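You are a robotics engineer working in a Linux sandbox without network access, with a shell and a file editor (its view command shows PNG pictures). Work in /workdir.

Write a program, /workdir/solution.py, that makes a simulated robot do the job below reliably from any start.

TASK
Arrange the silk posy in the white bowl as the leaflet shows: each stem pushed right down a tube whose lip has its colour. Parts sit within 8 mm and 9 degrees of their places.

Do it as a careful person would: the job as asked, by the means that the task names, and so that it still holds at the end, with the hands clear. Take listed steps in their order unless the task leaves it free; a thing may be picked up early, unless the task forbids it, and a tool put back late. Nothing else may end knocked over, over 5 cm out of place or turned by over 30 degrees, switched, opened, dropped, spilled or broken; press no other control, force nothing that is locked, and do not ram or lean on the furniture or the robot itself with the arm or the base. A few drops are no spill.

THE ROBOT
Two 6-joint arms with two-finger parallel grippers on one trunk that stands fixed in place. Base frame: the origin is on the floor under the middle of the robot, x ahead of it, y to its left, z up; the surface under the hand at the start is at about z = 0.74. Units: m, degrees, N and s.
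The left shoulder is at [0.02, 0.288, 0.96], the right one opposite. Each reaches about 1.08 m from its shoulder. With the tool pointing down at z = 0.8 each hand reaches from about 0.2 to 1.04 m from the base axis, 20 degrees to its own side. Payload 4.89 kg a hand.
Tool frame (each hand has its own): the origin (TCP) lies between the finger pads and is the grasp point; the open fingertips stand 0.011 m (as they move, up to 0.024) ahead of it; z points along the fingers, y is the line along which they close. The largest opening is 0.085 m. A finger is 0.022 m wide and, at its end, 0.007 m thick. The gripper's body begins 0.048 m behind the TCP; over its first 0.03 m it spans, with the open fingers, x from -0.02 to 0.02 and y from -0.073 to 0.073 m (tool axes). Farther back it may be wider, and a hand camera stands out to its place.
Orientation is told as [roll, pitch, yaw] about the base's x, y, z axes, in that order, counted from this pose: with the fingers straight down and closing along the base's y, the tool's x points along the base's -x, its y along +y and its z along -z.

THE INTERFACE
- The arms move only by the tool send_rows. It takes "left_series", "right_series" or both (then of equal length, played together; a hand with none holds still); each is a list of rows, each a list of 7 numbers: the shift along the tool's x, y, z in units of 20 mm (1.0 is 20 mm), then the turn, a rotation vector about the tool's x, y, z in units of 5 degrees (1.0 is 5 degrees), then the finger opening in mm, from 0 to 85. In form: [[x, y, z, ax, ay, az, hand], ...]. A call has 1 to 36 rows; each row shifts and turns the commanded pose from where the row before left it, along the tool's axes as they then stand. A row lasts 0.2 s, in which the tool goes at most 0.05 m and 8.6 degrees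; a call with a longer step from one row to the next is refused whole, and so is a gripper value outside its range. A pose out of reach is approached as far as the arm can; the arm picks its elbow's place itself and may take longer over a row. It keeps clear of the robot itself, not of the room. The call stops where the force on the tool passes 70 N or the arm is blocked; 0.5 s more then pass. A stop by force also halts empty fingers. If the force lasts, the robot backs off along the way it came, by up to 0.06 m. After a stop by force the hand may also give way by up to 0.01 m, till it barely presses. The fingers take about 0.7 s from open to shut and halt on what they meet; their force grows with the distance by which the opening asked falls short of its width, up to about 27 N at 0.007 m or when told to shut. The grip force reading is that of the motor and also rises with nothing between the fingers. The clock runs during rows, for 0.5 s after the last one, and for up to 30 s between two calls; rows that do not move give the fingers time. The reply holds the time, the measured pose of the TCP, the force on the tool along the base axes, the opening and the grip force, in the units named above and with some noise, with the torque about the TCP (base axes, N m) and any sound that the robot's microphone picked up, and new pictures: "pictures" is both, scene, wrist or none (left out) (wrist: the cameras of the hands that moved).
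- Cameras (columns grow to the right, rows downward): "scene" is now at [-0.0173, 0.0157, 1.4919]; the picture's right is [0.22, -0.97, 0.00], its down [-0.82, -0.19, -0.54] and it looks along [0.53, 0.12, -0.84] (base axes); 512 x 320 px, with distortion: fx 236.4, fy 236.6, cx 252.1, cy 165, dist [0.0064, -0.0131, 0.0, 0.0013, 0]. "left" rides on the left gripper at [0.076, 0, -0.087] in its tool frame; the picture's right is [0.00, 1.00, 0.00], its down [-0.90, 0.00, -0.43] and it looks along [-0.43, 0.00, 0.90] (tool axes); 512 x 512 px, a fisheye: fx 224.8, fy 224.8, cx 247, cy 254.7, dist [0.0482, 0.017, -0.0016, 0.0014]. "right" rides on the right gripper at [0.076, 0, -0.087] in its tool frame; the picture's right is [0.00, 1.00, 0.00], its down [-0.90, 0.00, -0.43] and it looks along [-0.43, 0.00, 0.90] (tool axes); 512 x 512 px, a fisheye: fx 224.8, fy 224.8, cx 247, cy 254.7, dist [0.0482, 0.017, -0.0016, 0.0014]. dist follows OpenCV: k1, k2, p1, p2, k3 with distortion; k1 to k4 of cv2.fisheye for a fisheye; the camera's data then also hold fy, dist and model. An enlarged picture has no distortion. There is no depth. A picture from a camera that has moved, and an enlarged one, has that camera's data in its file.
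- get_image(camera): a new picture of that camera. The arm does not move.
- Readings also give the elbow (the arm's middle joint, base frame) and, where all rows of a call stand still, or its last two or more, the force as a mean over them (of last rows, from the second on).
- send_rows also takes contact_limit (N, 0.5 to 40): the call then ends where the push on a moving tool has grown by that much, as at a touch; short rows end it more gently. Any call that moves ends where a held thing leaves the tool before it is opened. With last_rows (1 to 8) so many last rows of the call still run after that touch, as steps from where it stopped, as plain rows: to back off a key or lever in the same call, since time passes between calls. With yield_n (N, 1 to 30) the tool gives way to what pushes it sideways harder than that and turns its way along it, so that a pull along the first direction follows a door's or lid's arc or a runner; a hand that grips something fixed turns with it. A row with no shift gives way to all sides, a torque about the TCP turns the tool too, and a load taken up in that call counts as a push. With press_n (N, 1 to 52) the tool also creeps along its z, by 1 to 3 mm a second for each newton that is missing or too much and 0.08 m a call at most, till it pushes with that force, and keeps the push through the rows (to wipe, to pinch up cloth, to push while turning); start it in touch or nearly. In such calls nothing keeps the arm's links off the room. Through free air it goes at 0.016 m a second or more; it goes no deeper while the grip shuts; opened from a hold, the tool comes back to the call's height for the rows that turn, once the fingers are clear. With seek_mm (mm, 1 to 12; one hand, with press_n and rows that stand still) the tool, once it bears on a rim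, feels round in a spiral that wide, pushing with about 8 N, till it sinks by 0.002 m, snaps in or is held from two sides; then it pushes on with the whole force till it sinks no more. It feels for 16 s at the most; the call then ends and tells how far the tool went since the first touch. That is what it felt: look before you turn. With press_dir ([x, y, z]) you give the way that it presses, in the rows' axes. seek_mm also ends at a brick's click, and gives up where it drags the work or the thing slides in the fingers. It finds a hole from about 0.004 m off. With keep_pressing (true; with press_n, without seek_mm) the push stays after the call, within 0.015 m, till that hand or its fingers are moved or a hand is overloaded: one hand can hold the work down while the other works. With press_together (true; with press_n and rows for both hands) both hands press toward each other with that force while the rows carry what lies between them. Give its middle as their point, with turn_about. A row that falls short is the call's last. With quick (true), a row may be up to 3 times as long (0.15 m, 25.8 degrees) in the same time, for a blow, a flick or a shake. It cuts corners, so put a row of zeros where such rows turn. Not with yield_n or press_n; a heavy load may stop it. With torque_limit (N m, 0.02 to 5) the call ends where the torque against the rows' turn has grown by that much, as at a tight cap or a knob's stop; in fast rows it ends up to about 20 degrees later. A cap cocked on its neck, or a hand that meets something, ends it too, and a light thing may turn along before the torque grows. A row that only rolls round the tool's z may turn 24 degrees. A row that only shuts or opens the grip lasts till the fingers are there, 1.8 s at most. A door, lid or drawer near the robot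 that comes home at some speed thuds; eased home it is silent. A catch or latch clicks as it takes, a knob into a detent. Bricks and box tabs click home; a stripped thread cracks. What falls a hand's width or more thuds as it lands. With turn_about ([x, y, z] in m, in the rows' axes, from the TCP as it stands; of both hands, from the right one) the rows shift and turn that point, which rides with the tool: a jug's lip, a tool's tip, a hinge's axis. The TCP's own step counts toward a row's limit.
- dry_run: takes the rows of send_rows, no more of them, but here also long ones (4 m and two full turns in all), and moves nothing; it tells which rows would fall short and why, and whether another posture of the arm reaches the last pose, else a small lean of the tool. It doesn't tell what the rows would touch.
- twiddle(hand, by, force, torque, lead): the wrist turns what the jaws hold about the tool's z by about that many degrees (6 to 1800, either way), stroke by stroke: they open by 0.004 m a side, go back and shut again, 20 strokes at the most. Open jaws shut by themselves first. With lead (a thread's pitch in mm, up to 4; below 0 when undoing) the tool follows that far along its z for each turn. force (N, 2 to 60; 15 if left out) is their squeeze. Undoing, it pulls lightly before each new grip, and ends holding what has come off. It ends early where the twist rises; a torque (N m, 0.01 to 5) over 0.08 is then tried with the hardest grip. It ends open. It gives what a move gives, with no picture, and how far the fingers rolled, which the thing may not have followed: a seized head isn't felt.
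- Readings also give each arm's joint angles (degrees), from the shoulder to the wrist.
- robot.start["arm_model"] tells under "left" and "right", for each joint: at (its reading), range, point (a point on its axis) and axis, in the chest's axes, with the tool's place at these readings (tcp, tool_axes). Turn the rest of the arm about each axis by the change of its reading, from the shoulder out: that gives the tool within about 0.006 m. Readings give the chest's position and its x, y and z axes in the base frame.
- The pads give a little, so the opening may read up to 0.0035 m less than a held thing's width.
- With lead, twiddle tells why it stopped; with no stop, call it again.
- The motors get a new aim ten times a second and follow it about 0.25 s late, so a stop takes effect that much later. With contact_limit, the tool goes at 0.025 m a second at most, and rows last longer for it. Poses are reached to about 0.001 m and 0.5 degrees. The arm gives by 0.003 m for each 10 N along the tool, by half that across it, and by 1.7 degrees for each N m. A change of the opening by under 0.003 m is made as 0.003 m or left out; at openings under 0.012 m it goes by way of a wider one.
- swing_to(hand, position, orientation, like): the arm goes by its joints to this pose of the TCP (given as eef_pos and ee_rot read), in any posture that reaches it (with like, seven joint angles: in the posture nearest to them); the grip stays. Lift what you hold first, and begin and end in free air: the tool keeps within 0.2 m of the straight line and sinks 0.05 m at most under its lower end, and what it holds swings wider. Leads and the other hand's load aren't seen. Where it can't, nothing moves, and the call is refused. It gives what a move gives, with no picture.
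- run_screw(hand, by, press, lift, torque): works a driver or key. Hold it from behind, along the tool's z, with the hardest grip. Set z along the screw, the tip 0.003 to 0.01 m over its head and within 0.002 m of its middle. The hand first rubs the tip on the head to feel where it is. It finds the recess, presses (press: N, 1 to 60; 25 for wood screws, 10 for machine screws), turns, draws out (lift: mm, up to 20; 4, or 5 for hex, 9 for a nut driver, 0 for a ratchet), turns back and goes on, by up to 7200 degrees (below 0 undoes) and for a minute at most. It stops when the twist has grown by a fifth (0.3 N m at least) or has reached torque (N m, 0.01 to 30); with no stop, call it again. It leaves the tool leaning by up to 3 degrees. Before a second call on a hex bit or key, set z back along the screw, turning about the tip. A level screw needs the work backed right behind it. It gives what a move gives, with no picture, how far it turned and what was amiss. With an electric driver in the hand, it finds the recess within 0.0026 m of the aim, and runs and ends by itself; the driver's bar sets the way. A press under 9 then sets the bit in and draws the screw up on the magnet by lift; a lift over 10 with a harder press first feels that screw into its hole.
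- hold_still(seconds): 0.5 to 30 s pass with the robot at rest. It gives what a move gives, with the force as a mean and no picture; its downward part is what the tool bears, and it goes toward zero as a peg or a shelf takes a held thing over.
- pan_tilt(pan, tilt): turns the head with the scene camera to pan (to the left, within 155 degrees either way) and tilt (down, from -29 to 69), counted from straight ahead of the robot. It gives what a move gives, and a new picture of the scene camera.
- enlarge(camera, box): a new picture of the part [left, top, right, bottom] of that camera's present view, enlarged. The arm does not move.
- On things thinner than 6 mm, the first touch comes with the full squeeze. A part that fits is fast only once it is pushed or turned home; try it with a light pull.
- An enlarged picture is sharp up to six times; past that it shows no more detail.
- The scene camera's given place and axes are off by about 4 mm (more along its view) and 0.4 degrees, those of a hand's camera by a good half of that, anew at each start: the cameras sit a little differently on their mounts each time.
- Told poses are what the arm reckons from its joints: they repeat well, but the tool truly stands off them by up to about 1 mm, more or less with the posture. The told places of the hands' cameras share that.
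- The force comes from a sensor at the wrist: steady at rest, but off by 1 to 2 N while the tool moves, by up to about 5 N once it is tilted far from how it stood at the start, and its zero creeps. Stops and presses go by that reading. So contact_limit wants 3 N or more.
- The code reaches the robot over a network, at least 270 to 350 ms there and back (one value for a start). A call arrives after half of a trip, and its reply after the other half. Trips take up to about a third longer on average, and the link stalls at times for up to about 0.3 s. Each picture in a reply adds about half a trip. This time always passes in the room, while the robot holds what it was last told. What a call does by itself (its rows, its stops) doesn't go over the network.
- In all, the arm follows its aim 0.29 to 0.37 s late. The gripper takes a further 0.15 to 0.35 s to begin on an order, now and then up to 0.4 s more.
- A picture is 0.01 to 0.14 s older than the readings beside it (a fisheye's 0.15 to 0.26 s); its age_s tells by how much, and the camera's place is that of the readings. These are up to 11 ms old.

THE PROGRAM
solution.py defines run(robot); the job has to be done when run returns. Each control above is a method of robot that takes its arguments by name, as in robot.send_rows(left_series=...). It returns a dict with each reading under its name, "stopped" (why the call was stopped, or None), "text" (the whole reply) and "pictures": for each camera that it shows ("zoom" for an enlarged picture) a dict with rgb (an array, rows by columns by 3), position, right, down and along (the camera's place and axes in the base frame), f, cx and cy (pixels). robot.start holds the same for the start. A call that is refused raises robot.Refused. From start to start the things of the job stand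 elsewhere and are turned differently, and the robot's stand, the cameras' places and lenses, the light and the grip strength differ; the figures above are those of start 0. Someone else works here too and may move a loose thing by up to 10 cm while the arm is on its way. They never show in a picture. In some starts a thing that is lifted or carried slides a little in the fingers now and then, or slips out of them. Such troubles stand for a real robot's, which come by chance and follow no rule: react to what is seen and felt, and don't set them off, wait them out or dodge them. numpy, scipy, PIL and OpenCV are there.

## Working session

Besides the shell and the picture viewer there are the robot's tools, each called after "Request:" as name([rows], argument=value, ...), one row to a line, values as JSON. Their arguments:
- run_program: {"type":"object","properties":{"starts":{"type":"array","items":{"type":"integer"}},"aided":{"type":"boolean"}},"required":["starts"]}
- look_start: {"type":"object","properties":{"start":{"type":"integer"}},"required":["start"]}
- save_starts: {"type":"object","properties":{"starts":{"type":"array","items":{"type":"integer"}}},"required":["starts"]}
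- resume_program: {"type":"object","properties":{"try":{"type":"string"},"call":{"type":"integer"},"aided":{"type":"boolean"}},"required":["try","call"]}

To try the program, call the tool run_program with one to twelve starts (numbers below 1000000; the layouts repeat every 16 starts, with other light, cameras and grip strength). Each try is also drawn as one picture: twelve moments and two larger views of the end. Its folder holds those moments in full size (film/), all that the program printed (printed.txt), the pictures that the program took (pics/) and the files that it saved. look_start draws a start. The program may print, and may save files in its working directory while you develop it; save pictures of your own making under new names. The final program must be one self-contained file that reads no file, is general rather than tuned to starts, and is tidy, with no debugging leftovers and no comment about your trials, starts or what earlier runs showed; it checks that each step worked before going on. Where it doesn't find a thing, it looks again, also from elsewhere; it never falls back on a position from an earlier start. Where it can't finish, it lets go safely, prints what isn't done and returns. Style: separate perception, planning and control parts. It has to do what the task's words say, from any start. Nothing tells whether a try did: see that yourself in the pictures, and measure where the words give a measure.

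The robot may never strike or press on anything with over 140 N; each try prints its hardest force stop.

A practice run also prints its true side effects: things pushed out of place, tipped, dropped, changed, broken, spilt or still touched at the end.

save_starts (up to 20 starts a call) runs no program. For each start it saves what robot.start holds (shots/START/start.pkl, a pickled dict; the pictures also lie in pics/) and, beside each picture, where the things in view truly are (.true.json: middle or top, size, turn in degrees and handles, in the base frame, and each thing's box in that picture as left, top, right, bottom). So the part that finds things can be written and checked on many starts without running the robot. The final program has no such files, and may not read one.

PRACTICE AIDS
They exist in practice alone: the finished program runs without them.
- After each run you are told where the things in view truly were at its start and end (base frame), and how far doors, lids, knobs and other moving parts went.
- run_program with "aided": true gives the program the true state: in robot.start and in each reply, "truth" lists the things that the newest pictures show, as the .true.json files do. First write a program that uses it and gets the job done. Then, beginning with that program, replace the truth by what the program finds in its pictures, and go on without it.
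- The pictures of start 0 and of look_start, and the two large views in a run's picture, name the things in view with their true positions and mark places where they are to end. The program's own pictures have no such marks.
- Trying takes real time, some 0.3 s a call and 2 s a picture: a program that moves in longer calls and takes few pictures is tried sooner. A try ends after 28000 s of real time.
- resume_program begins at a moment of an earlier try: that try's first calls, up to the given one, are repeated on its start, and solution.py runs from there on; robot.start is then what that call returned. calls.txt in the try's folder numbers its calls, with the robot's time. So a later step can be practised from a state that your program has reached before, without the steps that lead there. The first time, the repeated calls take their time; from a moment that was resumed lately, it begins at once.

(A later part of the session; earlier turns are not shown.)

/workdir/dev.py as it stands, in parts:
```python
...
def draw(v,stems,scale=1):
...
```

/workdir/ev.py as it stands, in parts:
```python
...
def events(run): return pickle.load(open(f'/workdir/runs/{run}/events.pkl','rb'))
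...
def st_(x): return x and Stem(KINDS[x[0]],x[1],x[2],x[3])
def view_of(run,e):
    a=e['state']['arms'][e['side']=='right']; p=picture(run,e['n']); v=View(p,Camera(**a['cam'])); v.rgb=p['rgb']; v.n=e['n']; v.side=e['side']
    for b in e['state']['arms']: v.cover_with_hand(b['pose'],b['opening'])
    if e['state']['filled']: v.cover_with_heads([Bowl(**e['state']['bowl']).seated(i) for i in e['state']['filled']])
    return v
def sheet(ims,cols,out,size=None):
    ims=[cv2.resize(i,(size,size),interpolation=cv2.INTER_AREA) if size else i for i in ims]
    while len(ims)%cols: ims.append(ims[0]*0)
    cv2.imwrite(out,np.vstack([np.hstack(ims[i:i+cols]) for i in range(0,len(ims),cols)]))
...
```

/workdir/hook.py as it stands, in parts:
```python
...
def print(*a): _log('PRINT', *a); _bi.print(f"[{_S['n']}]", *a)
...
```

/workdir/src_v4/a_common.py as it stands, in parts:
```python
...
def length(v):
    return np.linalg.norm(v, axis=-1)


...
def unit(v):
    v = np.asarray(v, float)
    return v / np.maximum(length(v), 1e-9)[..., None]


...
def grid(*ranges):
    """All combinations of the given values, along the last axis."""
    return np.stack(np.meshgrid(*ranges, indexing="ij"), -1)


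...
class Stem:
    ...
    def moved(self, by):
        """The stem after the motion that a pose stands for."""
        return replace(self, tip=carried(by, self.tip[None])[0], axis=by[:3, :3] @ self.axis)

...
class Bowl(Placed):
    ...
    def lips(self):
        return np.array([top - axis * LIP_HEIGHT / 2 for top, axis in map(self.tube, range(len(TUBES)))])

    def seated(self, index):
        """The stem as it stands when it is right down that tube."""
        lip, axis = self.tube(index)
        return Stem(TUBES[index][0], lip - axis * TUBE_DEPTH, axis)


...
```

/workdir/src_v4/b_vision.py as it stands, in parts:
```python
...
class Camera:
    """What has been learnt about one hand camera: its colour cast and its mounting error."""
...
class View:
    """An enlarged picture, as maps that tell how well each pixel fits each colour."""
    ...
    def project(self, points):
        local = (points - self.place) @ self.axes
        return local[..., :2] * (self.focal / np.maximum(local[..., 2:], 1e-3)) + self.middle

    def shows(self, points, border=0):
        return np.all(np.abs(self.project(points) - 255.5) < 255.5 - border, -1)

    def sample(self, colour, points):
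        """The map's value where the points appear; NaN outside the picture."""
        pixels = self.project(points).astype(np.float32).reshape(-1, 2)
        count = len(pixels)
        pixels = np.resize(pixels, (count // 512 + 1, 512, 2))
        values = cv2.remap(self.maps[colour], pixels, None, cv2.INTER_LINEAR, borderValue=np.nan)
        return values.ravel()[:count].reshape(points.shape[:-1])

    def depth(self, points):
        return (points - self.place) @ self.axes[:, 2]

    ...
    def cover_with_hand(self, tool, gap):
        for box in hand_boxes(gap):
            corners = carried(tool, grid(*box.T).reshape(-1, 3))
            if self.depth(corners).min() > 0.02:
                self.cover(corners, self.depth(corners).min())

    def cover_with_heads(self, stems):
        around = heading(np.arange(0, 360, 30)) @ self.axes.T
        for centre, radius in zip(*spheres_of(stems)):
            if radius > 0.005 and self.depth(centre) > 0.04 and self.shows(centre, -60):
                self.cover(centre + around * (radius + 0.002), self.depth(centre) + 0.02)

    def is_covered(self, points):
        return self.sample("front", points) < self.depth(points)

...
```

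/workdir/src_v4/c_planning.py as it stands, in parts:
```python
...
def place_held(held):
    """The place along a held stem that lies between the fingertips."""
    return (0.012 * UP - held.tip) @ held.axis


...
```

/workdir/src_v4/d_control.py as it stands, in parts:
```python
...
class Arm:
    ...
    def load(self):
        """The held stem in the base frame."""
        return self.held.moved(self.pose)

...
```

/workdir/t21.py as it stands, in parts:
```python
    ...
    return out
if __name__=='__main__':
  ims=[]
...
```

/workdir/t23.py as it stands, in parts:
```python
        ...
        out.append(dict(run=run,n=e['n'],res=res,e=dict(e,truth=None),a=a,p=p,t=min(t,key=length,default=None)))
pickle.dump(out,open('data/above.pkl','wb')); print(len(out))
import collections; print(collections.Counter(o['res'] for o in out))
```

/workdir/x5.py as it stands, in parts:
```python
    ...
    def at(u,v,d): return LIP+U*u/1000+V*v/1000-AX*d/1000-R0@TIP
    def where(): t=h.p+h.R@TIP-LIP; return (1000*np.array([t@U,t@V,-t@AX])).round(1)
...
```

```bash
cd /workdir; export OMP_NUM_THREADS=1; cat > t24.py <<'E'
from ev import *
def vw(o):
    p=dict(o['p']); p['rgb']=cv2.imdecode(p['rgb'],1); a=o['a']; v=View(p,Camera(**a['cam'])); v.rgb=p['rgb']; e=o['e']
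    for b in e['state']['arms']: v.cover_with_hand(b['pose'],b['opening'])
    if e['state']['filled']: v.cover_with_heads([Bowl(**e['state']['bowl']).seated(i) for i in e['state']['filled']])
    return v,st_(a['held']).moved(a['pose'])
def tip_fit(view,stem,R=.008):
    sight=unit(stem.tip-view.place); across=unit(np.cross(stem.axis,sight)); along=np.cross(sight,across)
    shifts=grid(*[np.arange(-R,R+1e-4,.0005)]*2).reshape(-1,2)
    places=np.linspace(STICK_RADIUS,.028,10); share=1-places/place_held(stem.held)
    line=stem.at(places)+(shifts@[across,along])[:,None]*share[:,None]
    g=lambda P: view.sample('green',P)
    on=np.minimum(g(line+.0012*across),g(line-.0012*across)); side=(g(line+.0036*across)+g(line-.0036*across))/2
    end=g(line[:,0]-.0011*along)-(g(line[:,0]-.0036*along)+g(line[:,0]-.0055*along))/2
    return shifts,np.nan_to_num(np.nanmean(on-side,1)),np.nan_to_num(end)
if __name__=='__main__':
  import warnings; warnings.simplefilter('ignore')
  O=pickle.load(open('data/above.pkl','rb')); R=[]
  for i,o in enumerate(O):
    v,s=vw(o); s.held=st_(o['a']['held']); sh,a,b=tip_fit(v,s); f=a+.5*b; k=f.argmax(); near=length(sh)<.0021; kn=np.where(near,f,-9).argmax()
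    R.append((i,o['run'],o['n'],KINDS.index(s.kind),o['res'],*(sh[k]*1000),f[k],f[kn],a[kn],b[kn],bool(v.shows(s.tip,20)),bool(v.is_covered(s.tip[None])[0])))
  pickle.dump(R,open('data/tipfit.pkl','wb'))
  for k in range(5):
    G=np.array([r[5:11] for r in R if r[3]==k and r[4]=='True']); print(KINDS[k].name,len(G)); print(np.percentile(G,[0,2,10,50,90,98,100],axis=0).round(2).T)
  for r in R:
    if (r[4]!='True' and r[3]>0) or np.hypot(r[5],r[6])>2.4 or r[8]<.2 or not r[11] or r[12]: print(*[round(x,2) if isinstance(x,float) else x for x in r])
E
python3 t24.py
```

```text
leaf sprig 88
[[-8.   -8.   -2.65  0.    1.    1.5   2.  ]
 [-8.   -8.    0.35  2.    4.    5.78  8.  ]
 [ 0.    0.    0.24  0.61  0.95  1.09  1.2 ]
 [-0.02  0.    0.17  0.58  0.95  1.07  1.11]
 [-0.04 -0.01  0.05  0.34  0.58  0.68  0.76]
 [ 0.    0.    0.    0.48  0.71  0.82  0.95]]
lavender stem 95
[[-8.   -8.   -8.   -8.   -8.    0.66  8.  ]
 [-8.   -8.   -8.   -8.   -6.   -1.   -1.  ]
 [ 0.    0.    0.    0.    0.    0.42  1.45]
 [ 0.    0.    0.    0.    0.    0.29  0.5 ]
 [ 0.    0.    0.    0.    0.    0.    0.  ]
 [ 0.    0.    0.    0.    0.    0.58  1.  ]]
cream rose 89
[[-2.5  -2.5  -1.5   0.    1.1   2.12  8.  ]
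 [-7.   -2.46 -0.5   1.    6.6   8.    8.  ]
 [ 0.5   0.67  0.79  1.22  1.46  1.49  1.5 ]
 [ 0.38  0.52  0.64  1.2   1.44  1.49  1.5 ]
 [ 0.29  0.36  0.5   0.77  0.95  0.99  1.  ]
 [ 0.11  0.16  0.22  0.88  1.    1.    1.  ]]
pink rose 90
[[-3.   -2.61 -1.    0.5   1.55  2.5   2.5 ]
 [-8.   -7.61 -6.55  2.    8.    8.    8.  ]
 [ 0.31  0.37  0.44  0.68  0.95  1.06  1.12]
 [ 0.17  0.22  0.3   0.63  0.91  1.01  1.06]
 [ 0.05  0.16  0.24  0.44  0.7   0.72  0.74]
 [ 0.01  0.02  0.08  0.3   0.57  0.72  0.79]]
red rose 22
[[-6.   -4.32 -1.45  0.    1.45  3.37  4.  ]
 [-8.   -7.16 -0.35  5.5   8.    8.    8.  ]
 [ 0.33  0.34  0.39  0.46  0.71  0.8   0.85]
 [ 0.15  0.16  0.2   0.33  0.67  0.77  0.81]
 [ 0.07  0.07  0.11  0.27  0.43  0.48  0.49]
 [-0.07 -0.04  0.12  0.25  0.52  0.63  0.64]]
0 016_start17 81 0 True 1.0 3.5 0.4887606 0.40339214 0.274947 0.25689033 True False
2 016_start17 141 0 False -1.0 3.5 0.68639946 0.4713716 0.3277531 0.28723696 True False
5 016_start17 209 0 True 0.5 2.5 0.82237536 0.81354374 0.509905 0.6072775 True False
6 016_start17 241 1 True -8.0 -8.0 0.0 0.0 0.0 0.0 False False
7 016_start17 271 1 True -8.0 -8.0 0.0 0.0 0.0 0.0 False False
8 016_start17 300 1 True -8.0 -8.0 0.0 0.0 0.0 0.0 False False
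9 016_start17 331 1 True -8.0 -8.0 0.0 0.0 0.0 0.0 False False
12 016_start17 480 2 True -1.5 8.0 0.8172482 0.59467524 0.5134627 0.16242504 True False
15 016_start17 843 3 True 1.5 -7.5 0.37115628 0.2667209 0.18651311 0.16041553 True False
16 016_start17 882 3 True 0.0 8.0 0.3617457 0.26331663 0.20065585 0.12532157 True False
19 016_start18 131 0 True -1.0 2.5 0.7165375 0.67050874 0.37801796 0.5849816 True False
20 016_start18 164 0 True -0.5 3.0 0.886979 0.83001244 0.5709775 0.51806986 True False
22 016_start18 223 1 True -8.0 -8.0 0.0 0.0 0.0 0.0 False False
23 016_start18 252 1 True -8.0 -8.0 0.0 0.0 0.0 0.0 False False
24 016_start18 283 1 True -8.0 -8.0 0.0 0.0 0.0 0.0 False False
25 016_start18 315 1 True -8.0 -8.0 0.0 0.0 0.0 0.0 False False
26 016_start18 357 2 True 1.0 -0.5 1.3280393 1.3280393 0.8668438 0.9223909 False False
27 016_start18 399 2 True 2.0 1.0 1.0621299 1.0459006 0.77341247 0.5449762 False False
30 016_start18 563 3 False -7.0 8.0 0.52043825 0.018158711 0.046793498 -0.057269573 True False
32 016_start18 619 3 True 2.5 0.0 1.0989218 0.9920335 0.7076891 0.5686888 True False
33 016_start18 650 3 False -3.0 -7.0 0.6990701 0.09567897 0.09567897 0.0 True False
35 016_start18 765 3 True -2.0 6.5 0.46582177 0.29619417 0.2394788 0.11343074 True False
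36 016_start18 804 4 False 0.5 8.0 0.66033494 0.62684566 0.395519 0.46265334 True False
37 016_start18 823 4 True 0.0 4.0 0.6736648 0.6730299 0.41231894 0.5214219 True False
40 016_start23 118 0 True -3.5 2.5 0.35445535 -0.02430202 -0.043633636 0.03866323 True False
42 016_start23 223 1 True -8.0 -8.0 0.0 0.0 0.0 0.0 False False
43 016_start23 252 1 True -8.0 -8.0 0.0 0.0 0.0 0.0 False False
44 016_start23 280 1 True -8.0 -8.0 0.0 0.0 0.0 0.0 False False
45 016_start23 308 1 True -8.0 -8.0 0.0 0.0 0.0 0.0 False False
46 016_start23 350 2 True 0.0 0.5 1.2178464 1.2178464 0.75567234 0.9243481 False False
47 016_start23 389 2 True 2.0 1.5 1.4835024 1.4287846 0.92878455 1.0 False False
48 016_start23 428 2 True 0.0 6.0 0.7941537 0.69867384 0.53275466 0.33183834 True False
50 016_start23 507 3 True 2.0 1.5 1.1190963 1.063735 0.7200803 0.68730927 True False
51 016_start23 546 3 True 1.0 3.0 0.81247276 0.7871087 0.53620446 0.5018085 True False
52 016_start23 585 3 True 0.0 7.0 0.62487364 0.46316773 0.404247 0.11784148 True False
53 016_start23 624 3 False 2.0 -8.0 0.4557494 0.3079524 0.26860136 0.07870209 True False
54 016_start23 641 3 True -0.5 -8.0 0.4039419 0.16951479 0.16338976 0.012250066 True False
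55 016_start23 680 4 True 4.0 -8.0 0.4522456 0.26652467 0.12261464 0.2878201 True False
56 016_start24 62 0 True -8.0 -8.0 0.0 0.0 0.0 0.0 False False
57 016_start24 93 0 True -8.0 -8.0 0.0 0.0 0.0 0.0 False False
58 016_start24 124 0 True -1.5 2.0 0.78618944 0.74474293 0.3616785 0.76612884 True False
59 016_start24 174 0 True -8.0 -8.0 0.0 0.0 0.0 0.0 False False
60 016_start24 206 1 True 0.0 -1.0 0.28691477 0.28691477 0.0 0.57382953 False False
61 016_start24 235 1 True -8.0 -5.0 0.0 0.0 0.0 0.0 False False
62 016_start24 264 1 True -0.5 -1.0 0.29218304 0.29218304 0.0 0.5843661 False False
63 016_start24 294 1 True -8.0 -6.0 0.0 0.0 0.0 0.0 False False
69 016_start24 528 3 True -0.5 2.5 0.8284875 0.8241333 0.5670546 0.51415735 True False
70 016_start24 569 3 True 0.5 8.0 0.5171403 0.41385603 0.3250594 0.17759323 True False
71 016_start24 608 3 True 0.0 -7.0 0.30744028 0.26851895 0.2399287 0.057180524 True False
72 016_start24 647 4 True 0.0 7.5 0.38751876 0.2670943 0.17370923 0.18677017 True False
78 016_start25 200 1 True -8.0 -8.0 0.0 0.0 0.0 0.0 False False
79 016_start25 230 1 True -8.0 -8.0 0.0 0.0 0.0 0.0 False False
80 016_start25 262 1 True -8.0 -8.0 0.0 0.0 0.0 0.0 False False
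81 016_start25 292 1 True -8.0 -8.0 0.0 0.0 0.0 0.0 False False
86 016_start25 492 3 True 2.0 2.5 0.9482529 0.78056335 0.67788535 0.205356 True False
87 016_start25 531 3 True -0.5 8.0 0.49197736 0.40086958 0.35634747 0.08904421 True False
89 016_start25 610 3 True -1.0 -7.0 0.53053874 0.431518 0.33924022 0.18455553 True False
90 016_start25 649 4 True 0.5 8.0 0.39646658 0.22465977 0.15470581 0.13990793 True False
91 016_start26 63 0 True -1.5 3.0 0.50079244 0.3234571 0.25341493 0.14008433 True False
93 016_start26 122 0 False -0.5 3.0 0.59289706 0.565003 0.3224929 0.48502013 True False
94 016_start26 136 0 True -0.5 4.0 0.5173595 0.43514535 0.28894857 0.29239357 True False
96 016_start26 264 1 True -8.0 -8.0 0.0 0.0 0.0 0.0 False False
97 016_start26 294 1 True -8.0 -8.0 0.0 0.0 0.0 0.0 False False
98 016_start26 322 1 True -8.0 -8.0 0.0 0.0 0.0 0.0 False False
99 016_start26 351 1 True -8.0 -8.0 0.0 0.0 0.0 0.0 False False
100 016_start26 390 2 True 0.5 1.5 1.4918851 1.4918851 0.99188507 1.0 False False
101 016_start26 431 2 True 0.0 1.5 1.2570683 1.2570683 0.8577242 0.79868823 False False
105 016_start27 125 0 True 0.0 2.5 0.593417 0.57722044 0.29477984 0.5648812 True False
106 016_start27 160 0 True 0.0 2.5 0.7139492 0.70795786 0.42194343 0.57202893 True False
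107 016_start27 190 1 True -8.0 -8.0 0.0 0.0 0.0 0.0 False False
108 016_start27 301 1 True -8.0 -7.0 0.0 0.0 0.0 0.0 False False
109 016_start27 332 1 True 5.5 -2.5 1.3496691 0.0 0.0 0.0 False False
111 016_start27 616 2 True 0.0 2.5 1.2148894 1.211385 0.76348877 0.8957925 True False
113 016_start27 902 3 True -2.0 8.0 0.61317503 0.47586882 0.31307644 0.32558477 True False
115 016_start27 1188 4 True 2.5 5.5 0.33231375 0.14789918 0.07423678 0.1473248 True False
116 016_start29 62 0 True 0.5 3.0 1.1981897 1.101197 0.75919694 0.68400025 True False
117 016_start29 91 0 True 0.5 4.0 0.90625966 0.6105565 0.4883019 0.24450922 True False
120 016_start29 180 1 True -8.0 -4.5 0.0 0.0 0.0 0.0 False False
121 016_start29 208 1 True -8.0 -7.0 0.0 0.0 0.0 0.0 False False
122 016_start29 237 1 True -8.0 -6.5 0.0 0.0 0.0 0.0 False False
123 016_start29 266 1 True -8.0 -6.0 0.0 0.0 0.0 0.0 False False
127 016_start29 413 2 True -2.5 8.0 0.8465929 0.5405537 0.45948815 0.16213113 True False
130 016_start29 532 3 True 0.0 8.0 0.5490096 0.44557092 0.40950853 0.07212478 True False
131 016_start29 570 3 True 0.0 8.0 0.70979154 0.6854253 0.5027648 0.36532092 True False
132 016_start29 608 4 True 0.5 6.5 0.34242415 0.302261 0.24476898 0.114984065 True False
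134 018_start16 186 0 True -2.5 2.5 0.44276658 0.22630458 0.1387339 0.17514136 True False
136 018_start16 292 0 False -1.5 4.5 0.6477431 0.34352708 0.34092015 0.0052138753 True False
137 018_start16 310 0 True -1.5 4.5 0.6537105 0.3408174 0.3408174 0.0 True False
138 018_start16 341 1 True 8.0 -8.0 0.2763273 0.0 0.0 0.0 False False
139 018_start16 374 1 True -8.0 -8.0 0.0 0.0 0.0 0.0 False False
140 018_start16 411 1 True -8.0 -8.0 0.0 0.0 0.0 0.0 False False
141 018_start16 442 1 True -8.0 -8.0 0.0 0.0 0.0 0.0 False False
144 018_start16 560 2 True -0.5 7.0 0.81437016 0.71966326 0.6221601 0.19500637 True False
146 018_start16 677 3 True 0.0 8.0 0.65478075 0.5755663 0.45341983 0.24429286 True False
147 018_start16 718 3 True 0.0 8.0 0.82629144 0.82037026 0.70235527 0.23602998 True False
148 018_start16 798 3 True 1.0 -8.0 0.4974525 0.31944743 0.30902907 0.02083671 True False
149 018_start16 841 3 True -0.5 -7.5 0.39924777 0.2847 0.21767902 0.13404197 True False
150 018_start16 883 4 True 1.5 8.0 0.47094914 0.42550874 0.27890578 0.29320592 True False
152 018_start19 95 0 True -3.0 2.5 0.65793633 0.29780304 0.05922739 0.47715133 True False
153 018_start19 128 0 True 0.0 2.5 1.0838511 1.0506127 0.64995193 0.80132145 True False
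154 018_start19 185 0 True 0.5 2.5 0.66142434 0.6576561 0.33662122 0.6420697 True False
155 018_start19 217 1 True -8.0 -7.0 0.0 0.0 0.0 0.0 False False
156 018_start19 249 1 True -8.0 -8.0 0.0 0.0 0.0 0.0 False False
157 018_start19 282 1 True -8.0 -5.0 0.0 0.0 0.0 0.0 False False
158 018_start19 312 1 True -8.0 -8.0 0.0 0.0 0.0 0.0 False False
161 018_start19 433 2 True -1.5 2.0 1.0868411 1.057098 0.69981617 0.71456367 True False
162 018_start19 473 2 True 8.0 -7.0 0.5004613 0.49225295 0.2870964 0.41031307 False False
163 018_start19 515 3 True 0.0 8.0 0.608163 0.48571995 0.34807825 0.2752834 True False
164 018_start19 556 3 True 2.5 2.5 0.92789084 0.88496965 0.66301304 0.44391322 True False
166 018_start19 640 3 True 0.0 7.5 0.5690874 0.3965778 0.37855417 0.03604728 True False
168 018_start20 67 0 True -8.0 -8.0 0.0 0.0 0.0 0.0 False False
169 018_start20 116 0 True -8.0 -8.0 0.0 0.0 0.0 0.0 False False
171 018_start20 208 0 True -8.0 -8.0 0.0 0.0 0.0 0.0 False False
172 018_start20 250 1 True 0.0 -1.0 0.21449369 0.21449369 0.0 0.42898738 False False
173 018_start20 279 1 True 0.0 -2.5 1.4520742 0.5 0.0 1.0 False False
174 018_start20 309 1 True -8.0 -5.0 0.0 0.0 0.0 0.0 False False
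175 018_start20 342 1 True -8.0 -6.0 0.0 0.0 0.0 0.0 False False
180 018_start20 549 3 True 0.0 8.0 0.7838089 0.7791108 0.58171415 0.39479327 True False
182 018_start20 630 3 True -0.5 8.0 0.5396929 0.49244756 0.38679788 0.21129936 True False
183 018_start20 670 3 True 0.5 8.0 0.8591442 0.6915034 0.6023798 0.17824727 True False
185 018_start21 73 0 True 0.5 2.5 0.24726592 0.24645434 0.12431665 0.24427539 True False
186 018_start21 112 0 True 1.0 5.0 0.3933214 0.17811885 0.15415592 0.047925863 True False
188 018_start21 221 0 True -0.5 8.0 0.5079157 0.46357974 0.36209652 0.20296645 True False
189 018_start21 254 1 True -8.0 -8.0 0.0 0.0 0.0 0.0 False False
190 018_start21 286 1 True -8.0 -8.0 0.0 0.0 0.0 0.0 False False
191 018_start21 315 1 True -8.0 -8.0 0.0 0.0 0.0 0.0 False False
192 018_start21 350 1 True -8.0 -8.0 0.0 0.0 0.0 0.0 False False
196 018_start21 518 2 True 0.5 8.0 0.79482436 0.6447156 0.5331813 0.2230686 True False
197 018_start21 560 3 True 0.0 2.5 1.043769 1.0299913 0.7413044 0.57737374 True False
199 018_start21 642 3 True 2.0 8.0 0.5246838 0.29966748 0.27715805 0.04501885 True False
203 018_start22 77 0 True -1.5 3.0 0.72979474 0.6403691 0.40707678 0.4665847 True False
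204 018_start22 107 0 False 1.0 2.5 0.1525769 0.12913173 0.01268778 0.23288792 True False
205 018_start22 120 0 True 1.5 2.0 0.12288215 0.09962585 0.02406404 0.15112361 True False
207 018_start22 224 0 True 0.0 2.5 0.23793525 0.23191848 0.13140944 0.20101808 True False
208 018_start22 258 1 True -8.0 -8.0 0.0 0.0 0.0 0.0 False False
209 018_start22 290 1 True -8.0 -8.0 0.0 0.0 0.0 0.0 False False
210 018_start22 325 1 True -8.0 -8.0 0.0 0.0 0.0 0.0 False False
211 018_start22 357 1 True -8.0 -8.0 0.0 0.0 0.0 0.0 False False
213 018_start22 479 2 True -2.5 2.0 1.4792097 0.8347037 0.53902453 0.59135824 True False
214 018_start22 520 2 False -3.0 7.0 0.7858876 0.0 0.0 0.0 True False
215 018_start22 537 2 True -0.5 -5.5 0.81799555 0.65041107 0.5716833 0.15745556 True False
216 018_start22 577 2 True 2.5 3.0 0.67948323 0.6656629 0.4244663 0.48239315 True False
217 018_start22 661 3 True -1.5 7.5 0.5956572 0.51390886 0.3734824 0.2808529 True False
218 018_start22 704 3 True -1.0 7.5 0.50237405 0.41004974 0.3293602 0.1613791 True False
219 018_start22 744 3 True 2.0 -7.0 0.44746882 0.3420389 0.2649563 0.15416521 True False
220 018_start22 828 3 True -3.0 7.5 0.5797629 0.3940989 0.27289647 0.24240488 True False
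221 018_start22 869 4 True -1.0 2.5 0.39987797 0.27955747 0.20104413 0.15702671 True False
222 018_start28 67 0 True -3.5 2.0 0.61620456 0.14304525 -0.022868743 0.33182797 True False
224 018_start28 194 0 True 0.0 3.0 0.43058443 0.38112655 0.19750673 0.36723965 True False
225 018_start28 426 1 True -8.0 -8.0 0.0 0.0 0.0 0.0 False False
226 018_start28 459 1 True -8.0 -8.0 0.0 0.0 0.0 0.0 False False
227 018_start28 491 1 True -8.0 -8.0 0.0 0.0 0.0 0.0 False False
228 018_start28 522 1 True -8.0 -8.0 0.0 0.0 0.0 0.0 False False
229 018_start28 566 2 True 0.0 1.0 1.4507598 1.4507598 0.95075977 1.0 False False
231 018_start28 646 2 True 1.5 1.0 1.3609873 1.3609873 0.8609873 1.0 False False
232 018_start28 686 2 True 1.0 8.0 0.7156389 0.53140295 0.41627568 0.23025447 True False
234 018_start28 768 3 True 1.5 2.0 0.8902893 0.7880348 0.5718516 0.43236643 True False
235 018_start28 809 3 True 1.0 3.0 0.7848393 0.62192166 0.37262353 0.4985963 True False
236 018_start28 850 3 True 0.5 7.0 0.45288274 0.39852327 0.29732054 0.20240545 True False
237 018_start28 891 4 True -0.5 8.0 0.46721357 0.31515372 0.1980066 0.2342942 True False
239 018_start30 115 0 False -0.5 3.0 0.72056353 0.6859157 0.43245825 0.50691485 True False
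242 018_start30 197 0 True 1.0 5.0 0.6425848 0.3677078 0.3677078 0.0 True False
243 018_start30 227 0 False -1.0 3.0 0.7234472 0.57837397 0.40305138 0.3506452 True False
244 018_start30 240 0 False -1.5 3.0 0.76905 0.6646979 0.42815098 0.47309387 True False
245 018_start30 253 0 False -0.5 3.0 0.7437311 0.7042999 0.4331452 0.54230946 True False
246 018_start30 267 0 False -0.5 3.5 0.77998984 0.6720465 0.43534368 0.47340557 True False
252 018_start30 492 0 False 0.5 3.5 0.46934628 0.3243931 0.18034063 0.28810492 True False
256 018_start30 592 0 False 0.5 3.0 0.45591974 0.42931125 0.17880234 0.5010178 True False
260 018_start30 693 0 False -0.5 3.5 0.3664781 0.28808838 0.15201578 0.27214518 True False
267 018_start30 872 0 False 0.5 3.5 0.5822358 0.47690314 0.2999652 0.3538759 True False
269 018_start30 898 0 False 0.0 3.0 0.5895858 0.55705833 0.33600116 0.44211435 True False
271 018_start30 952 1 True -8.0 -8.0 0.0 0.0 0.0 0.0 False False
272 018_start30 981 1 True -8.0 -8.0 0.0 0.0 0.0 0.0 False False
273 018_start30 1012 1 True -8.0 -8.0 0.0 0.0 0.0 0.0 False False
274 018_start30 1042 1 True -8.0 -8.0 0.0 0.0 0.0 0.0 False False
277 018_start30 1170 2 True -1.5 4.5 0.76456773 0.7033354 0.5552175 0.2962358 True False
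278 018_start30 1212 2 False -3.0 3.0 0.84862924 0.3138444 0.07178834 0.48411214 False False
279 018_start30 1229 2 True -2.0 -1.5 0.85979927 0.78322065 0.37652746 0.81338644 False False
280 018_start30 1270 3 True -1.0 8.0 0.7003681 0.6399684 0.43696928 0.40599823 True False
281 018_start30 1311 3 True -3.0 1.0 1.0549955 0.5607271 0.35104817 0.41935796 True False
282 018_start30 1352 3 False 2.5 8.0 0.4149461 0.19625354 0.16825208 0.056002915 True False
283 018_start30 1369 3 True 1.5 7.0 0.41596854 0.26079696 0.21913858 0.08331674 True False
284 018_start30 1415 3 True 2.5 8.0 0.57013106 0.4597677 0.25898597 0.40156347 True False
285 018_start30 1455 4 False -2.0 8.0 0.54763854 0.24272388 0.20164862 0.08215052 True False
286 018_start30 1472 4 True -1.5 8.0 0.41008422 0.26905054 0.268485 0.0011310577 True False
289 018_start31 127 0 True -0.5 3.0 0.38430762 0.34302467 0.14993703 0.38617527 True False
291 018_start31 192 1 True -8.0 -8.0 0.0 0.0 0.0 0.0 False False
292 018_start31 228 1 True -8.0 -8.0 0.0 0.0 0.0 0.0 False False
293 018_start31 260 1 True -8.0 -8.0 0.0 0.0 0.0 0.0 False False
294 018_start31 292 1 True -8.0 -8.0 0.0 0.0 0.0 0.0 False False
297 018_start31 420 2 True 0.0 8.0 0.8229907 0.5829228 0.48947567 0.1868943 True False
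300 018_start31 763 3 True -1.0 8.0 0.74322104 0.69245803 0.5364993 0.31191745 True False
301 018_start31 845 3 True 2.0 8.0 0.4527579 0.23043568 0.18920411 0.082463145 True False
302 018_start31 891 4 True 0.0 8.0 0.71401674 0.6339886 0.45989197 0.34819332 True False
303 022_start28 65 0 True -1.5 4.0 0.7218082 0.41758212 0.39025348 0.054657273 True False
305 022_start28 146 0 seek -3.0 4.5 0.58228195 0.099260114 0.099260114 0.0 True False
306 022_start28 278 0 True 0.0 3.0 0.5557543 0.50952476 0.3079814 0.4030867 True False
307 022_start28 320 1 True -8.0 -8.0 0.0 0.0 0.0 0.0 False False
308 022_start28 353 1 True -8.0 -8.0 0.0 0.0 0.0 0.0 False False
309 022_start28 385 1 True -8.0 -8.0 0.0 0.0 0.0 0.0 False False
310 022_start28 417 1 True -8.0 -8.0 0.0 0.0 0.0 0.0 False False
311 022_start28 458 2 True 0.0 1.5 1.4587746 1.4587746 0.97929156 0.9589659 False False
313 022_start28 538 2 True 0.5 1.0 1.3863454 1.3863454 0.886908 0.9988749 False False
314 022_start28 579 2 True 1.5 7.5 0.79937124 0.3802886 0.32755437 0.10546845 True False
315 022_start28 620 3 True 1.5 -2.0 0.9528873 0.89425635 0.7339085 0.32069576 True False
318 022_start28 741 3 True 1.0 3.5 0.62064743 0.5735576 0.42480093 0.2975134 True False
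320 022_start30 106 0 True 1.0 5.0 0.5287722 0.30457756 0.30457756 0.0 True False
321 022_start30 143 0 True 2.0 3.5 0.38764173 0.19780809 0.09903566 0.19754487 True False
324 022_start30 260 1 True -8.0 -8.0 0.0 0.0 0.0 0.0 False False
325 022_start30 292 1 True -8.0 -8.0 0.0 0.0 0.0 0.0 False False
326 022_start30 322 1 True -8.0 -8.0 0.0 0.0 0.0 0.0 False False
327 022_start30 354 1 True -8.0 -8.0 0.0 0.0 0.0 0.0 False False
330 022_start30 526 2 True 0.0 1.5 1.2162131 1.2162131 0.7532702 0.92588586 False False
333 022_start30 727 3 True 0.5 8.0 0.6407389 0.43584228 0.38903555 0.093613476 True False
334 022_start30 768 3 True 1.0 7.5 0.7417958 0.703375 0.46016574 0.48641855 True False
335 022_start30 810 3 seek -3.0 -1.5 0.57963705 0.23063888 -0.021365684 0.5040091 True False
336 022_start30 850 4 True -6.0 -6.0 0.46780378 0.23387407 0.11019318 0.24736178 True False
339 022_start31 128 0 True 0.5 3.0 0.32067603 0.29257637 0.11617217 0.3528084 True False
340 022_start31 239 0 seek -0.5 2.5 0.57004076 0.56767154 0.3336422 0.46805868 True False
341 022_start31 275 1 True -8.0 -8.0 0.0 0.0 0.0 0.0 False False
342 022_start31 306 1 True -8.0 -8.0 0.0 0.0 0.0 0.0 False False
343 022_start31 338 1 True -8.0 -8.0 0.0 0.0 0.0 0.0 False False
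344 022_start31 371 1 True -8.0 -8.0 0.0 0.0 0.0 0.0 False False
346 022_start31 460 2 True -0.5 7.5 0.88618934 0.7660041 0.63186526 0.2682776 True False
349 022_start31 583 3 False -0.5 -7.5 0.4016139 0.19667321 0.18421558 0.024915278 True False
351 022_start31 641 3 True -2.0 8.0 0.7005464 0.632625 0.493949 0.27735204 True False
352 022_start31 681 3 True 1.5 4.0 0.67247117 0.5477606 0.4639892 0.16754287 True False
353 022_start31 722 3 True 1.0 8.0 0.3938293 0.23472303 0.19833663 0.0727728 True False
354 022_start31 763 4 True 0.0 7.0 0.5375955 0.46679324 0.32702357 0.27953938 True False
358 022_start33 230 0 True 1.5 8.0 0.48115665 0.44198787 0.30942494 0.2651259 True False
359 022_start33 262 1 True -8.0 -8.0 0.0 0.0 0.0 0.0 False False
360 022_start33 296 1 True -8.0 -8.0 0.0 0.0 0.0 0.0 False False
361 022_start33 327 1 True -8.0 -8.0 0.0 0.0 0.0 0.0 False False
362 022_start33 357 1 True -8.0 -8.0 0.0 0.0 0.0 0.0 False False
365 022_start33 483 2 True 1.0 6.0 0.7769728 0.5780543 0.4984623 0.15918398 True False
366 022_start33 732 3 seek -1.0 7.5 0.5886586 0.5794606 0.45178372 0.25535384 True False
367 022_start33 837 3 True 0.0 8.0 0.6948244 0.60303056 0.4401897 0.3256818 True False
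369 022_start33 919 3 True -1.0 8.0 0.47073707 0.41129115 0.31008142 0.20241946 True False
371 022_start33 1019 4 True 0.0 6.0 0.44592643 0.41401067 0.27056548 0.2868904 True False
372 022_start34 65 0 True 0.0 5.0 0.393773 0.22657041 0.21115026 0.030840307 True False
375 022_start34 324 0 True 0.0 2.5 0.55412024 0.54026663 0.3028568 0.47481972 True False
376 022_start34 355 1 True -8.0 -8.0 0.0 0.0 0.0 0.0 False False
377 022_start34 385 1 True -8.0 -8.0 0.0 0.0 0.0 0.0 False False
378 022_start34 417 1 True -8.0 -8.0 0.0 0.0 0.0 0.0 False False
379 022_start34 446 1 True -8.0 -8.0 0.0 0.0 0.0 0.0 False False
380 022_start34 488 2 seek -4.5 0.5 0.76732075 -0.17796957 -0.18862315 0.021307126 True False
381 022_start34 534 2 False -1.5 6.5 0.804417 0.087892294 0.087892294 0.0 True False
386 022_start34 730 3 True -0.5 -7.5 0.4438585 0.33355737 0.3214918 0.02413112 True False
388 022_start34 906 3 seek -6.5 -1.0 0.6998529 0.17109498 0.15781474 0.026560485 True False
389 022_start34 924 3 seek -4.0 -1.0 0.48756832 0.062368065 -0.15790848 0.4405531 True False
390 022_start34 942 3 False 1.5 -7.0 0.4063605 0.17003463 0.15324701 0.033575237 True False
392 022_start34 1000 4 True -2.0 8.0 0.4152197 0.1723439 0.20557924 -0.06647068 True False
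394 022_start39 95 0 seek -0.5 3.5 0.33818734 0.23175898 0.15480487 0.15390822 True False
395 022_start39 126 0 seek -0.5 2.5 0.88630587 0.88471794 0.54939336 0.67064923 True False
398 022_start39 274 1 True -8.0 -8.0 0.0 0.0 0.0 0.0 False False
399 022_start39 306 1 True -8.0 -7.5 0.0 0.0 0.0 0.0 False False
400 022_start39 338 1 True -8.0 -8.0 0.0 0.0 0.0 0.0 False False
401 022_start39 368 1 True -8.0 -8.0 0.0 0.0 0.0 0.0 False False
402 022_start39 408 2 True -2.0 1.5 1.2325332 1.1176968 0.6974258 0.8405419 True False
408 022_start39 653 3 True -2.0 8.0 0.5270123 0.32768428 0.32346815 0.008432269 True False
409 022_start39 696 3 trouble 0.5 7.0 0.7054181 0.56050354 0.5248865 0.07123411 True False
410 022_start39 760 3 True 0.5 -6.5 0.675966 0.43209428 0.33526284 0.19366288 True False
411 022_start39 802 4 True 0.5 5.5 0.38671777 0.19867896 0.075776085 0.24580574 True False
414 022_start42 126 0 True 0.0 4.0 0.4337989 0.32396007 0.25644174 0.13503668 True False
415 022_start42 213 0 True -1.0 2.5 0.23963273 0.21950328 0.13390051 0.17120555 True False
416 022_start42 255 1 True -8.0 -8.0 0.0 0.0 0.0 0.0 False False
417 022_start42 286 1 True -8.0 -8.0 0.0 0.0 0.0 0.0 False False
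418 022_start42 318 1 True -8.0 -8.0 0.0 0.0 0.0 0.0 False False
419 022_start42 348 1 True -8.0 -8.0 0.0 0.0 0.0 0.0 False False
422 022_start42 474 2 True -2.5 7.0 0.7509774 0.63698834 0.53785384 0.19826901 True False
425 022_start42 605 3 True -2.5 -7.5 0.4773982 0.4296813 0.33607846 0.18720567 True False
426 022_start42 645 3 True 0.5 7.5 0.7567885 0.6423508 0.58107436 0.12255281 True False
427 022_start42 858 3 True -0.5 8.0 0.5104902 0.4844901 0.3532404 0.26249942 True False
428 022_start42 996 4 seek -0.5 8.0 0.53228045 0.381899 0.35793132 0.047935367 True False
429 022_start43 64 0 True -0.5 3.0 0.6917302 0.656741 0.41752943 0.47842312 True False
430 022_start43 93 0 True -0.5 3.0 0.6737443 0.6573193 0.42943197 0.45577472 True False
431 022_start43 128 0 seek 0.0 4.0 0.28002483 0.17462051 0.10829316 0.1326547 True False
433 022_start43 194 0 True -1.5 3.5 0.408328 0.19505803 0.19505803 0.0 True False
434 022_start43 251 0 True 0.0 2.5 0.47370613 0.43849713 0.2552616 0.36647105 True False
435 022_start43 283 1 True -8.0 -8.0 0.0 0.0 0.0 0.0 False False
436 022_start43 317 1 True -8.0 -8.0 0.0 0.0 0.0 0.0 False False
437 022_start43 349 1 True -8.0 -7.5 0.0 0.0 0.0 0.0 False False
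438 022_start43 382 1 True -8.0 -8.0 0.0 0.0 0.0 0.0 False False
439 022_start43 423 2 seek -0.5 0.0 1.1572833 1.1572833 0.7429586 0.82864934 True False
442 022_start43 522 2 True -2.0 6.5 0.79100245 0.61058724 0.5065873 0.20799989 True False
446 022_start43 779 3 False -3.0 -8.0 0.415817 0.15890491 0.12834096 0.0611279 True False
447 022_start43 798 3 False 5.0 6.0 0.63977873 0.031951588 0.009737785 0.044427603 True False
449 022_start43 860 3 True 1.5 8.0 0.3994104 0.20228037 0.13959366 0.12537342 True False
450 022_start43 900 4 True 0.5 3.5 0.41128957 0.34292802 0.2710077 0.14384067 True False
```

```bash
cd /workdir; export OMP_NUM_THREADS=1; cat > t25.py <<'E'
from t24 import *
O=pickle.load(open('data/above.pkl','rb')); ims=[]
for i in eval(sys.argv[1]):
    v,s=vw(O[i]); c=v.project(s.at(.008)); px=v.focal/v.depth(s.tip); k=320/(.07*px); M=np.array([[k,0,160-k*c[0]],[0,k,160-k*c[1]]])
    im=cv2.warpAffine(gam(v.rgb[...,::-1],.6),M,(320,320),flags=cv2.INTER_CUBIC)
    for q in v.project(s.at(np.array([0,.03]))): cv2.circle(im,tuple(np.round(M@[*q,1]).astype(int)),2,(255,255,0),-1)
    cv2.putText(im,f"{i} {O[i]['res']}",(3,14),0,.5,(255,255,255)); ims.append(im)
sheet(ims,5,'v/a.png')
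E
python3 t25.py "[15,16,54,72,115,148,392,411,449,336,428,366,349,390,446,40,205,431,305,372]"
```

```text
(no output)
```

View /workdir/v/a.png

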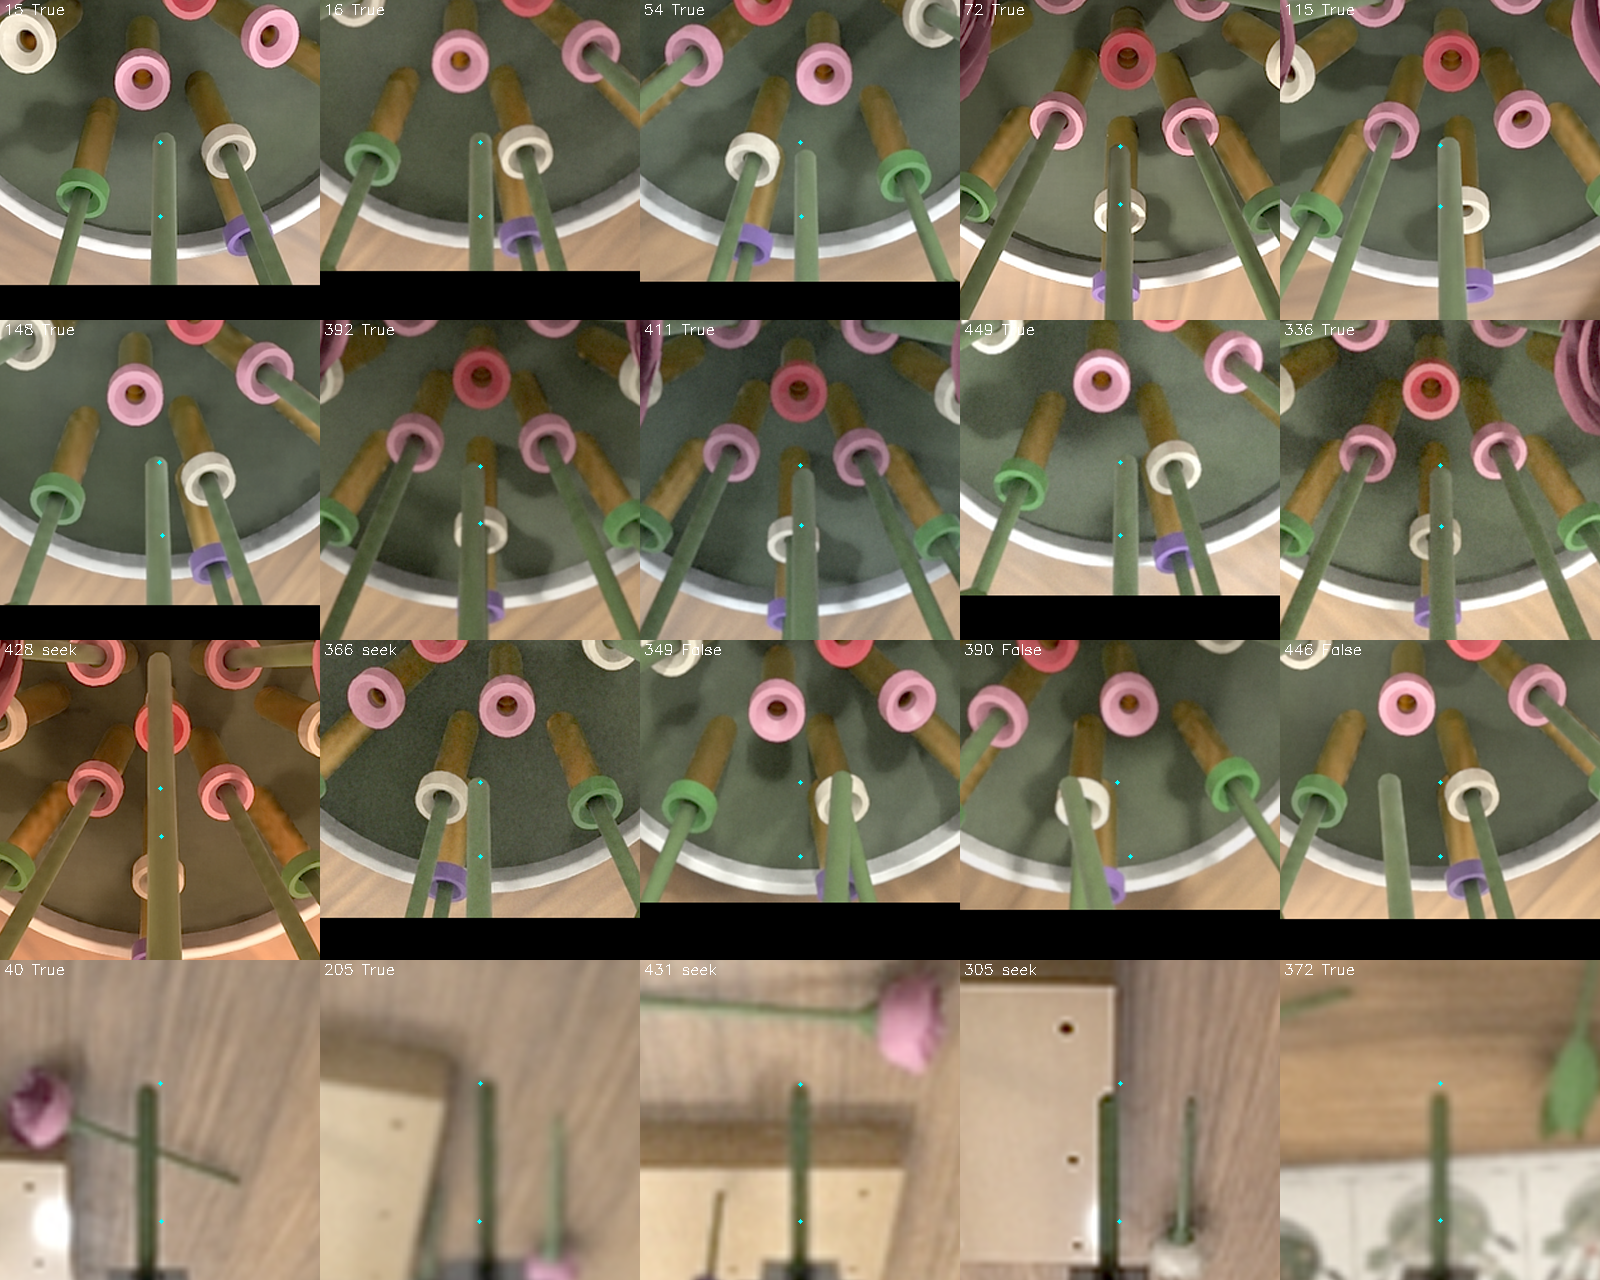

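```bash
cd /workdir; export OMP_NUM_THREADS=1; cat > t.py <<'E'
from t24 import *
O=pickle.load(open('data/above.pkl','rb'))
for i in (40,305,205,431,372,15,349):
    o=O[i]; p=o['p']; P=o['a']['pose']; R=np.array([p[k] for k in ('right','down','along')]).T
    print(i,o['run'],o['n'],(Rotation.from_matrix((P[:3,:3]@CAMERA_AXES).T@R).as_rotvec(degrees=True)).round(1),round(p['f']),round(p['cx']),round(p['cy']),(o['a']['cam']['shift']*1000).round(1),np.degrees(o['a']['cam']['twist']).round(2),(st_(o['a']['held']).at(np.array([0,.048]))*1000).round(1).tolist())
E
python3 t.py
```

```text
40 016_start23 118 [ 0.1 -0.1 -0.1] 119 256 256 [-1.7 -3.5  0. ] [-0.38  0.02 -0.04] [[44.0, 1.3, 43.1], [1.0, 1.9, 21.8]]
305 022_start28 146 [-0.  -0.  -0.1] 119 256 256 [-1.2  0.2 -1.9] [-0.27  0.41  0.31] [[43.9, 1.5, 41.4], [0.7, 0.7, 20.4]]
205 018_start22 120 [ 0. -0. -0.] 119 256 256 [0.5 1.1 0.3] [0.55 0.17 0.16] [[41.5, -0.5, 41.6], [-1.8, -1.1, 21.0]]
431 022_start43 128 [0.1 0.1 0.1] 119 256 256 [-1.1  1.4 -4.1] [ 0.13 -0.01  0.03] [[43.5, 0.2, 39.6], [0.6, 0.2, 18.0]]
372 022_start34 65 [ 0.   0.1 -0.1] 119 256 256 [ 2.8  3.5 -0.2] [ 0.49 -0.02 -0.01] [[45.1, -0.3, 38.7], [0.6, -0.4, 20.7]]
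15 016_start17 843 [0.1 0.  0.1] 761 252 651 [-0.   0.8  2.5] [-0.35  0.18  0.15] [[45.1, -0.3, 134.9], [28.6, -0.2, 89.8]]
349 022_start31 583 [ 0.2 -0.   0.1] 753 226 653 [-1.8  0.1 -2.3] [-0.1   0.2  -0.01] [[44.7, -0.4, 134.1], [28.4, -0.6, 89.0]]
```

```bash
cd /workdir; export OMP_NUM_THREADS=1; cat > t.py <<'E'
from t24 import *
O=pickle.load(open('data/above.pkl','rb')); ims=[]
import collections
print(collections.Counter((KINDS[o['a']['held'][0]].name[:4],round(o['p']['f'])<125,o['res']) for o in O if 'start30' not in o['run']))
for i in (40,305):
    o=O[i]; run=o['run']; E=events(run); looks={e['n']:e for e in E if e['tag']=='look'}; h=[e for e in E if e['tag']=='held' and e['n']<o['n']][-1]
    for n in h['views']:
        v=view_of(run,looks[n]); v.rgb=gam(v.rgb); ims.append(draw(v,[st_(h['after'])])); print(v.focal,v.middle)
    v,s=vw(o); v.rgb=gam(v.rgb); im=draw(v,[s])
    for q in v.project(Bowl(**o['e']['state']['bowl']).lips()): cv2.circle(im,tuple(np.round(q).astype(int)),1,(255,0,255),-1)
    ims.append(im)
sheet(ims,3,'v/a.png')
E
python3 t.py
```

```text
Counter({('lave', False, 'True'): 87, ('pink', False, 'True'): 83, ('crea', False, 'True'): 81, ('leaf', True, 'True'): 66, ('red ', False, 'True'): 20, ('leaf', False, 'True'): 16, ('leaf', True, 'False'): 7, ('pink', False, 'False'): 7, ('leaf', True, 'seek'): 7, ('pink', False, 'seek'): 3, ('crea', False, 'False'): 2, ('crea', False, 'seek'): 2, ('red ', False, 'False'): 1, ('pink', False, 'trouble'): 1, ('red ', False, 'seek'): 1, ('leaf', True, 'trouble'): 1})
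877.8 [264.8 461.5]
411.6 [263.8 169.2]
876.9 [251.3 465.5]
410.8 [261.2 167. ]
```

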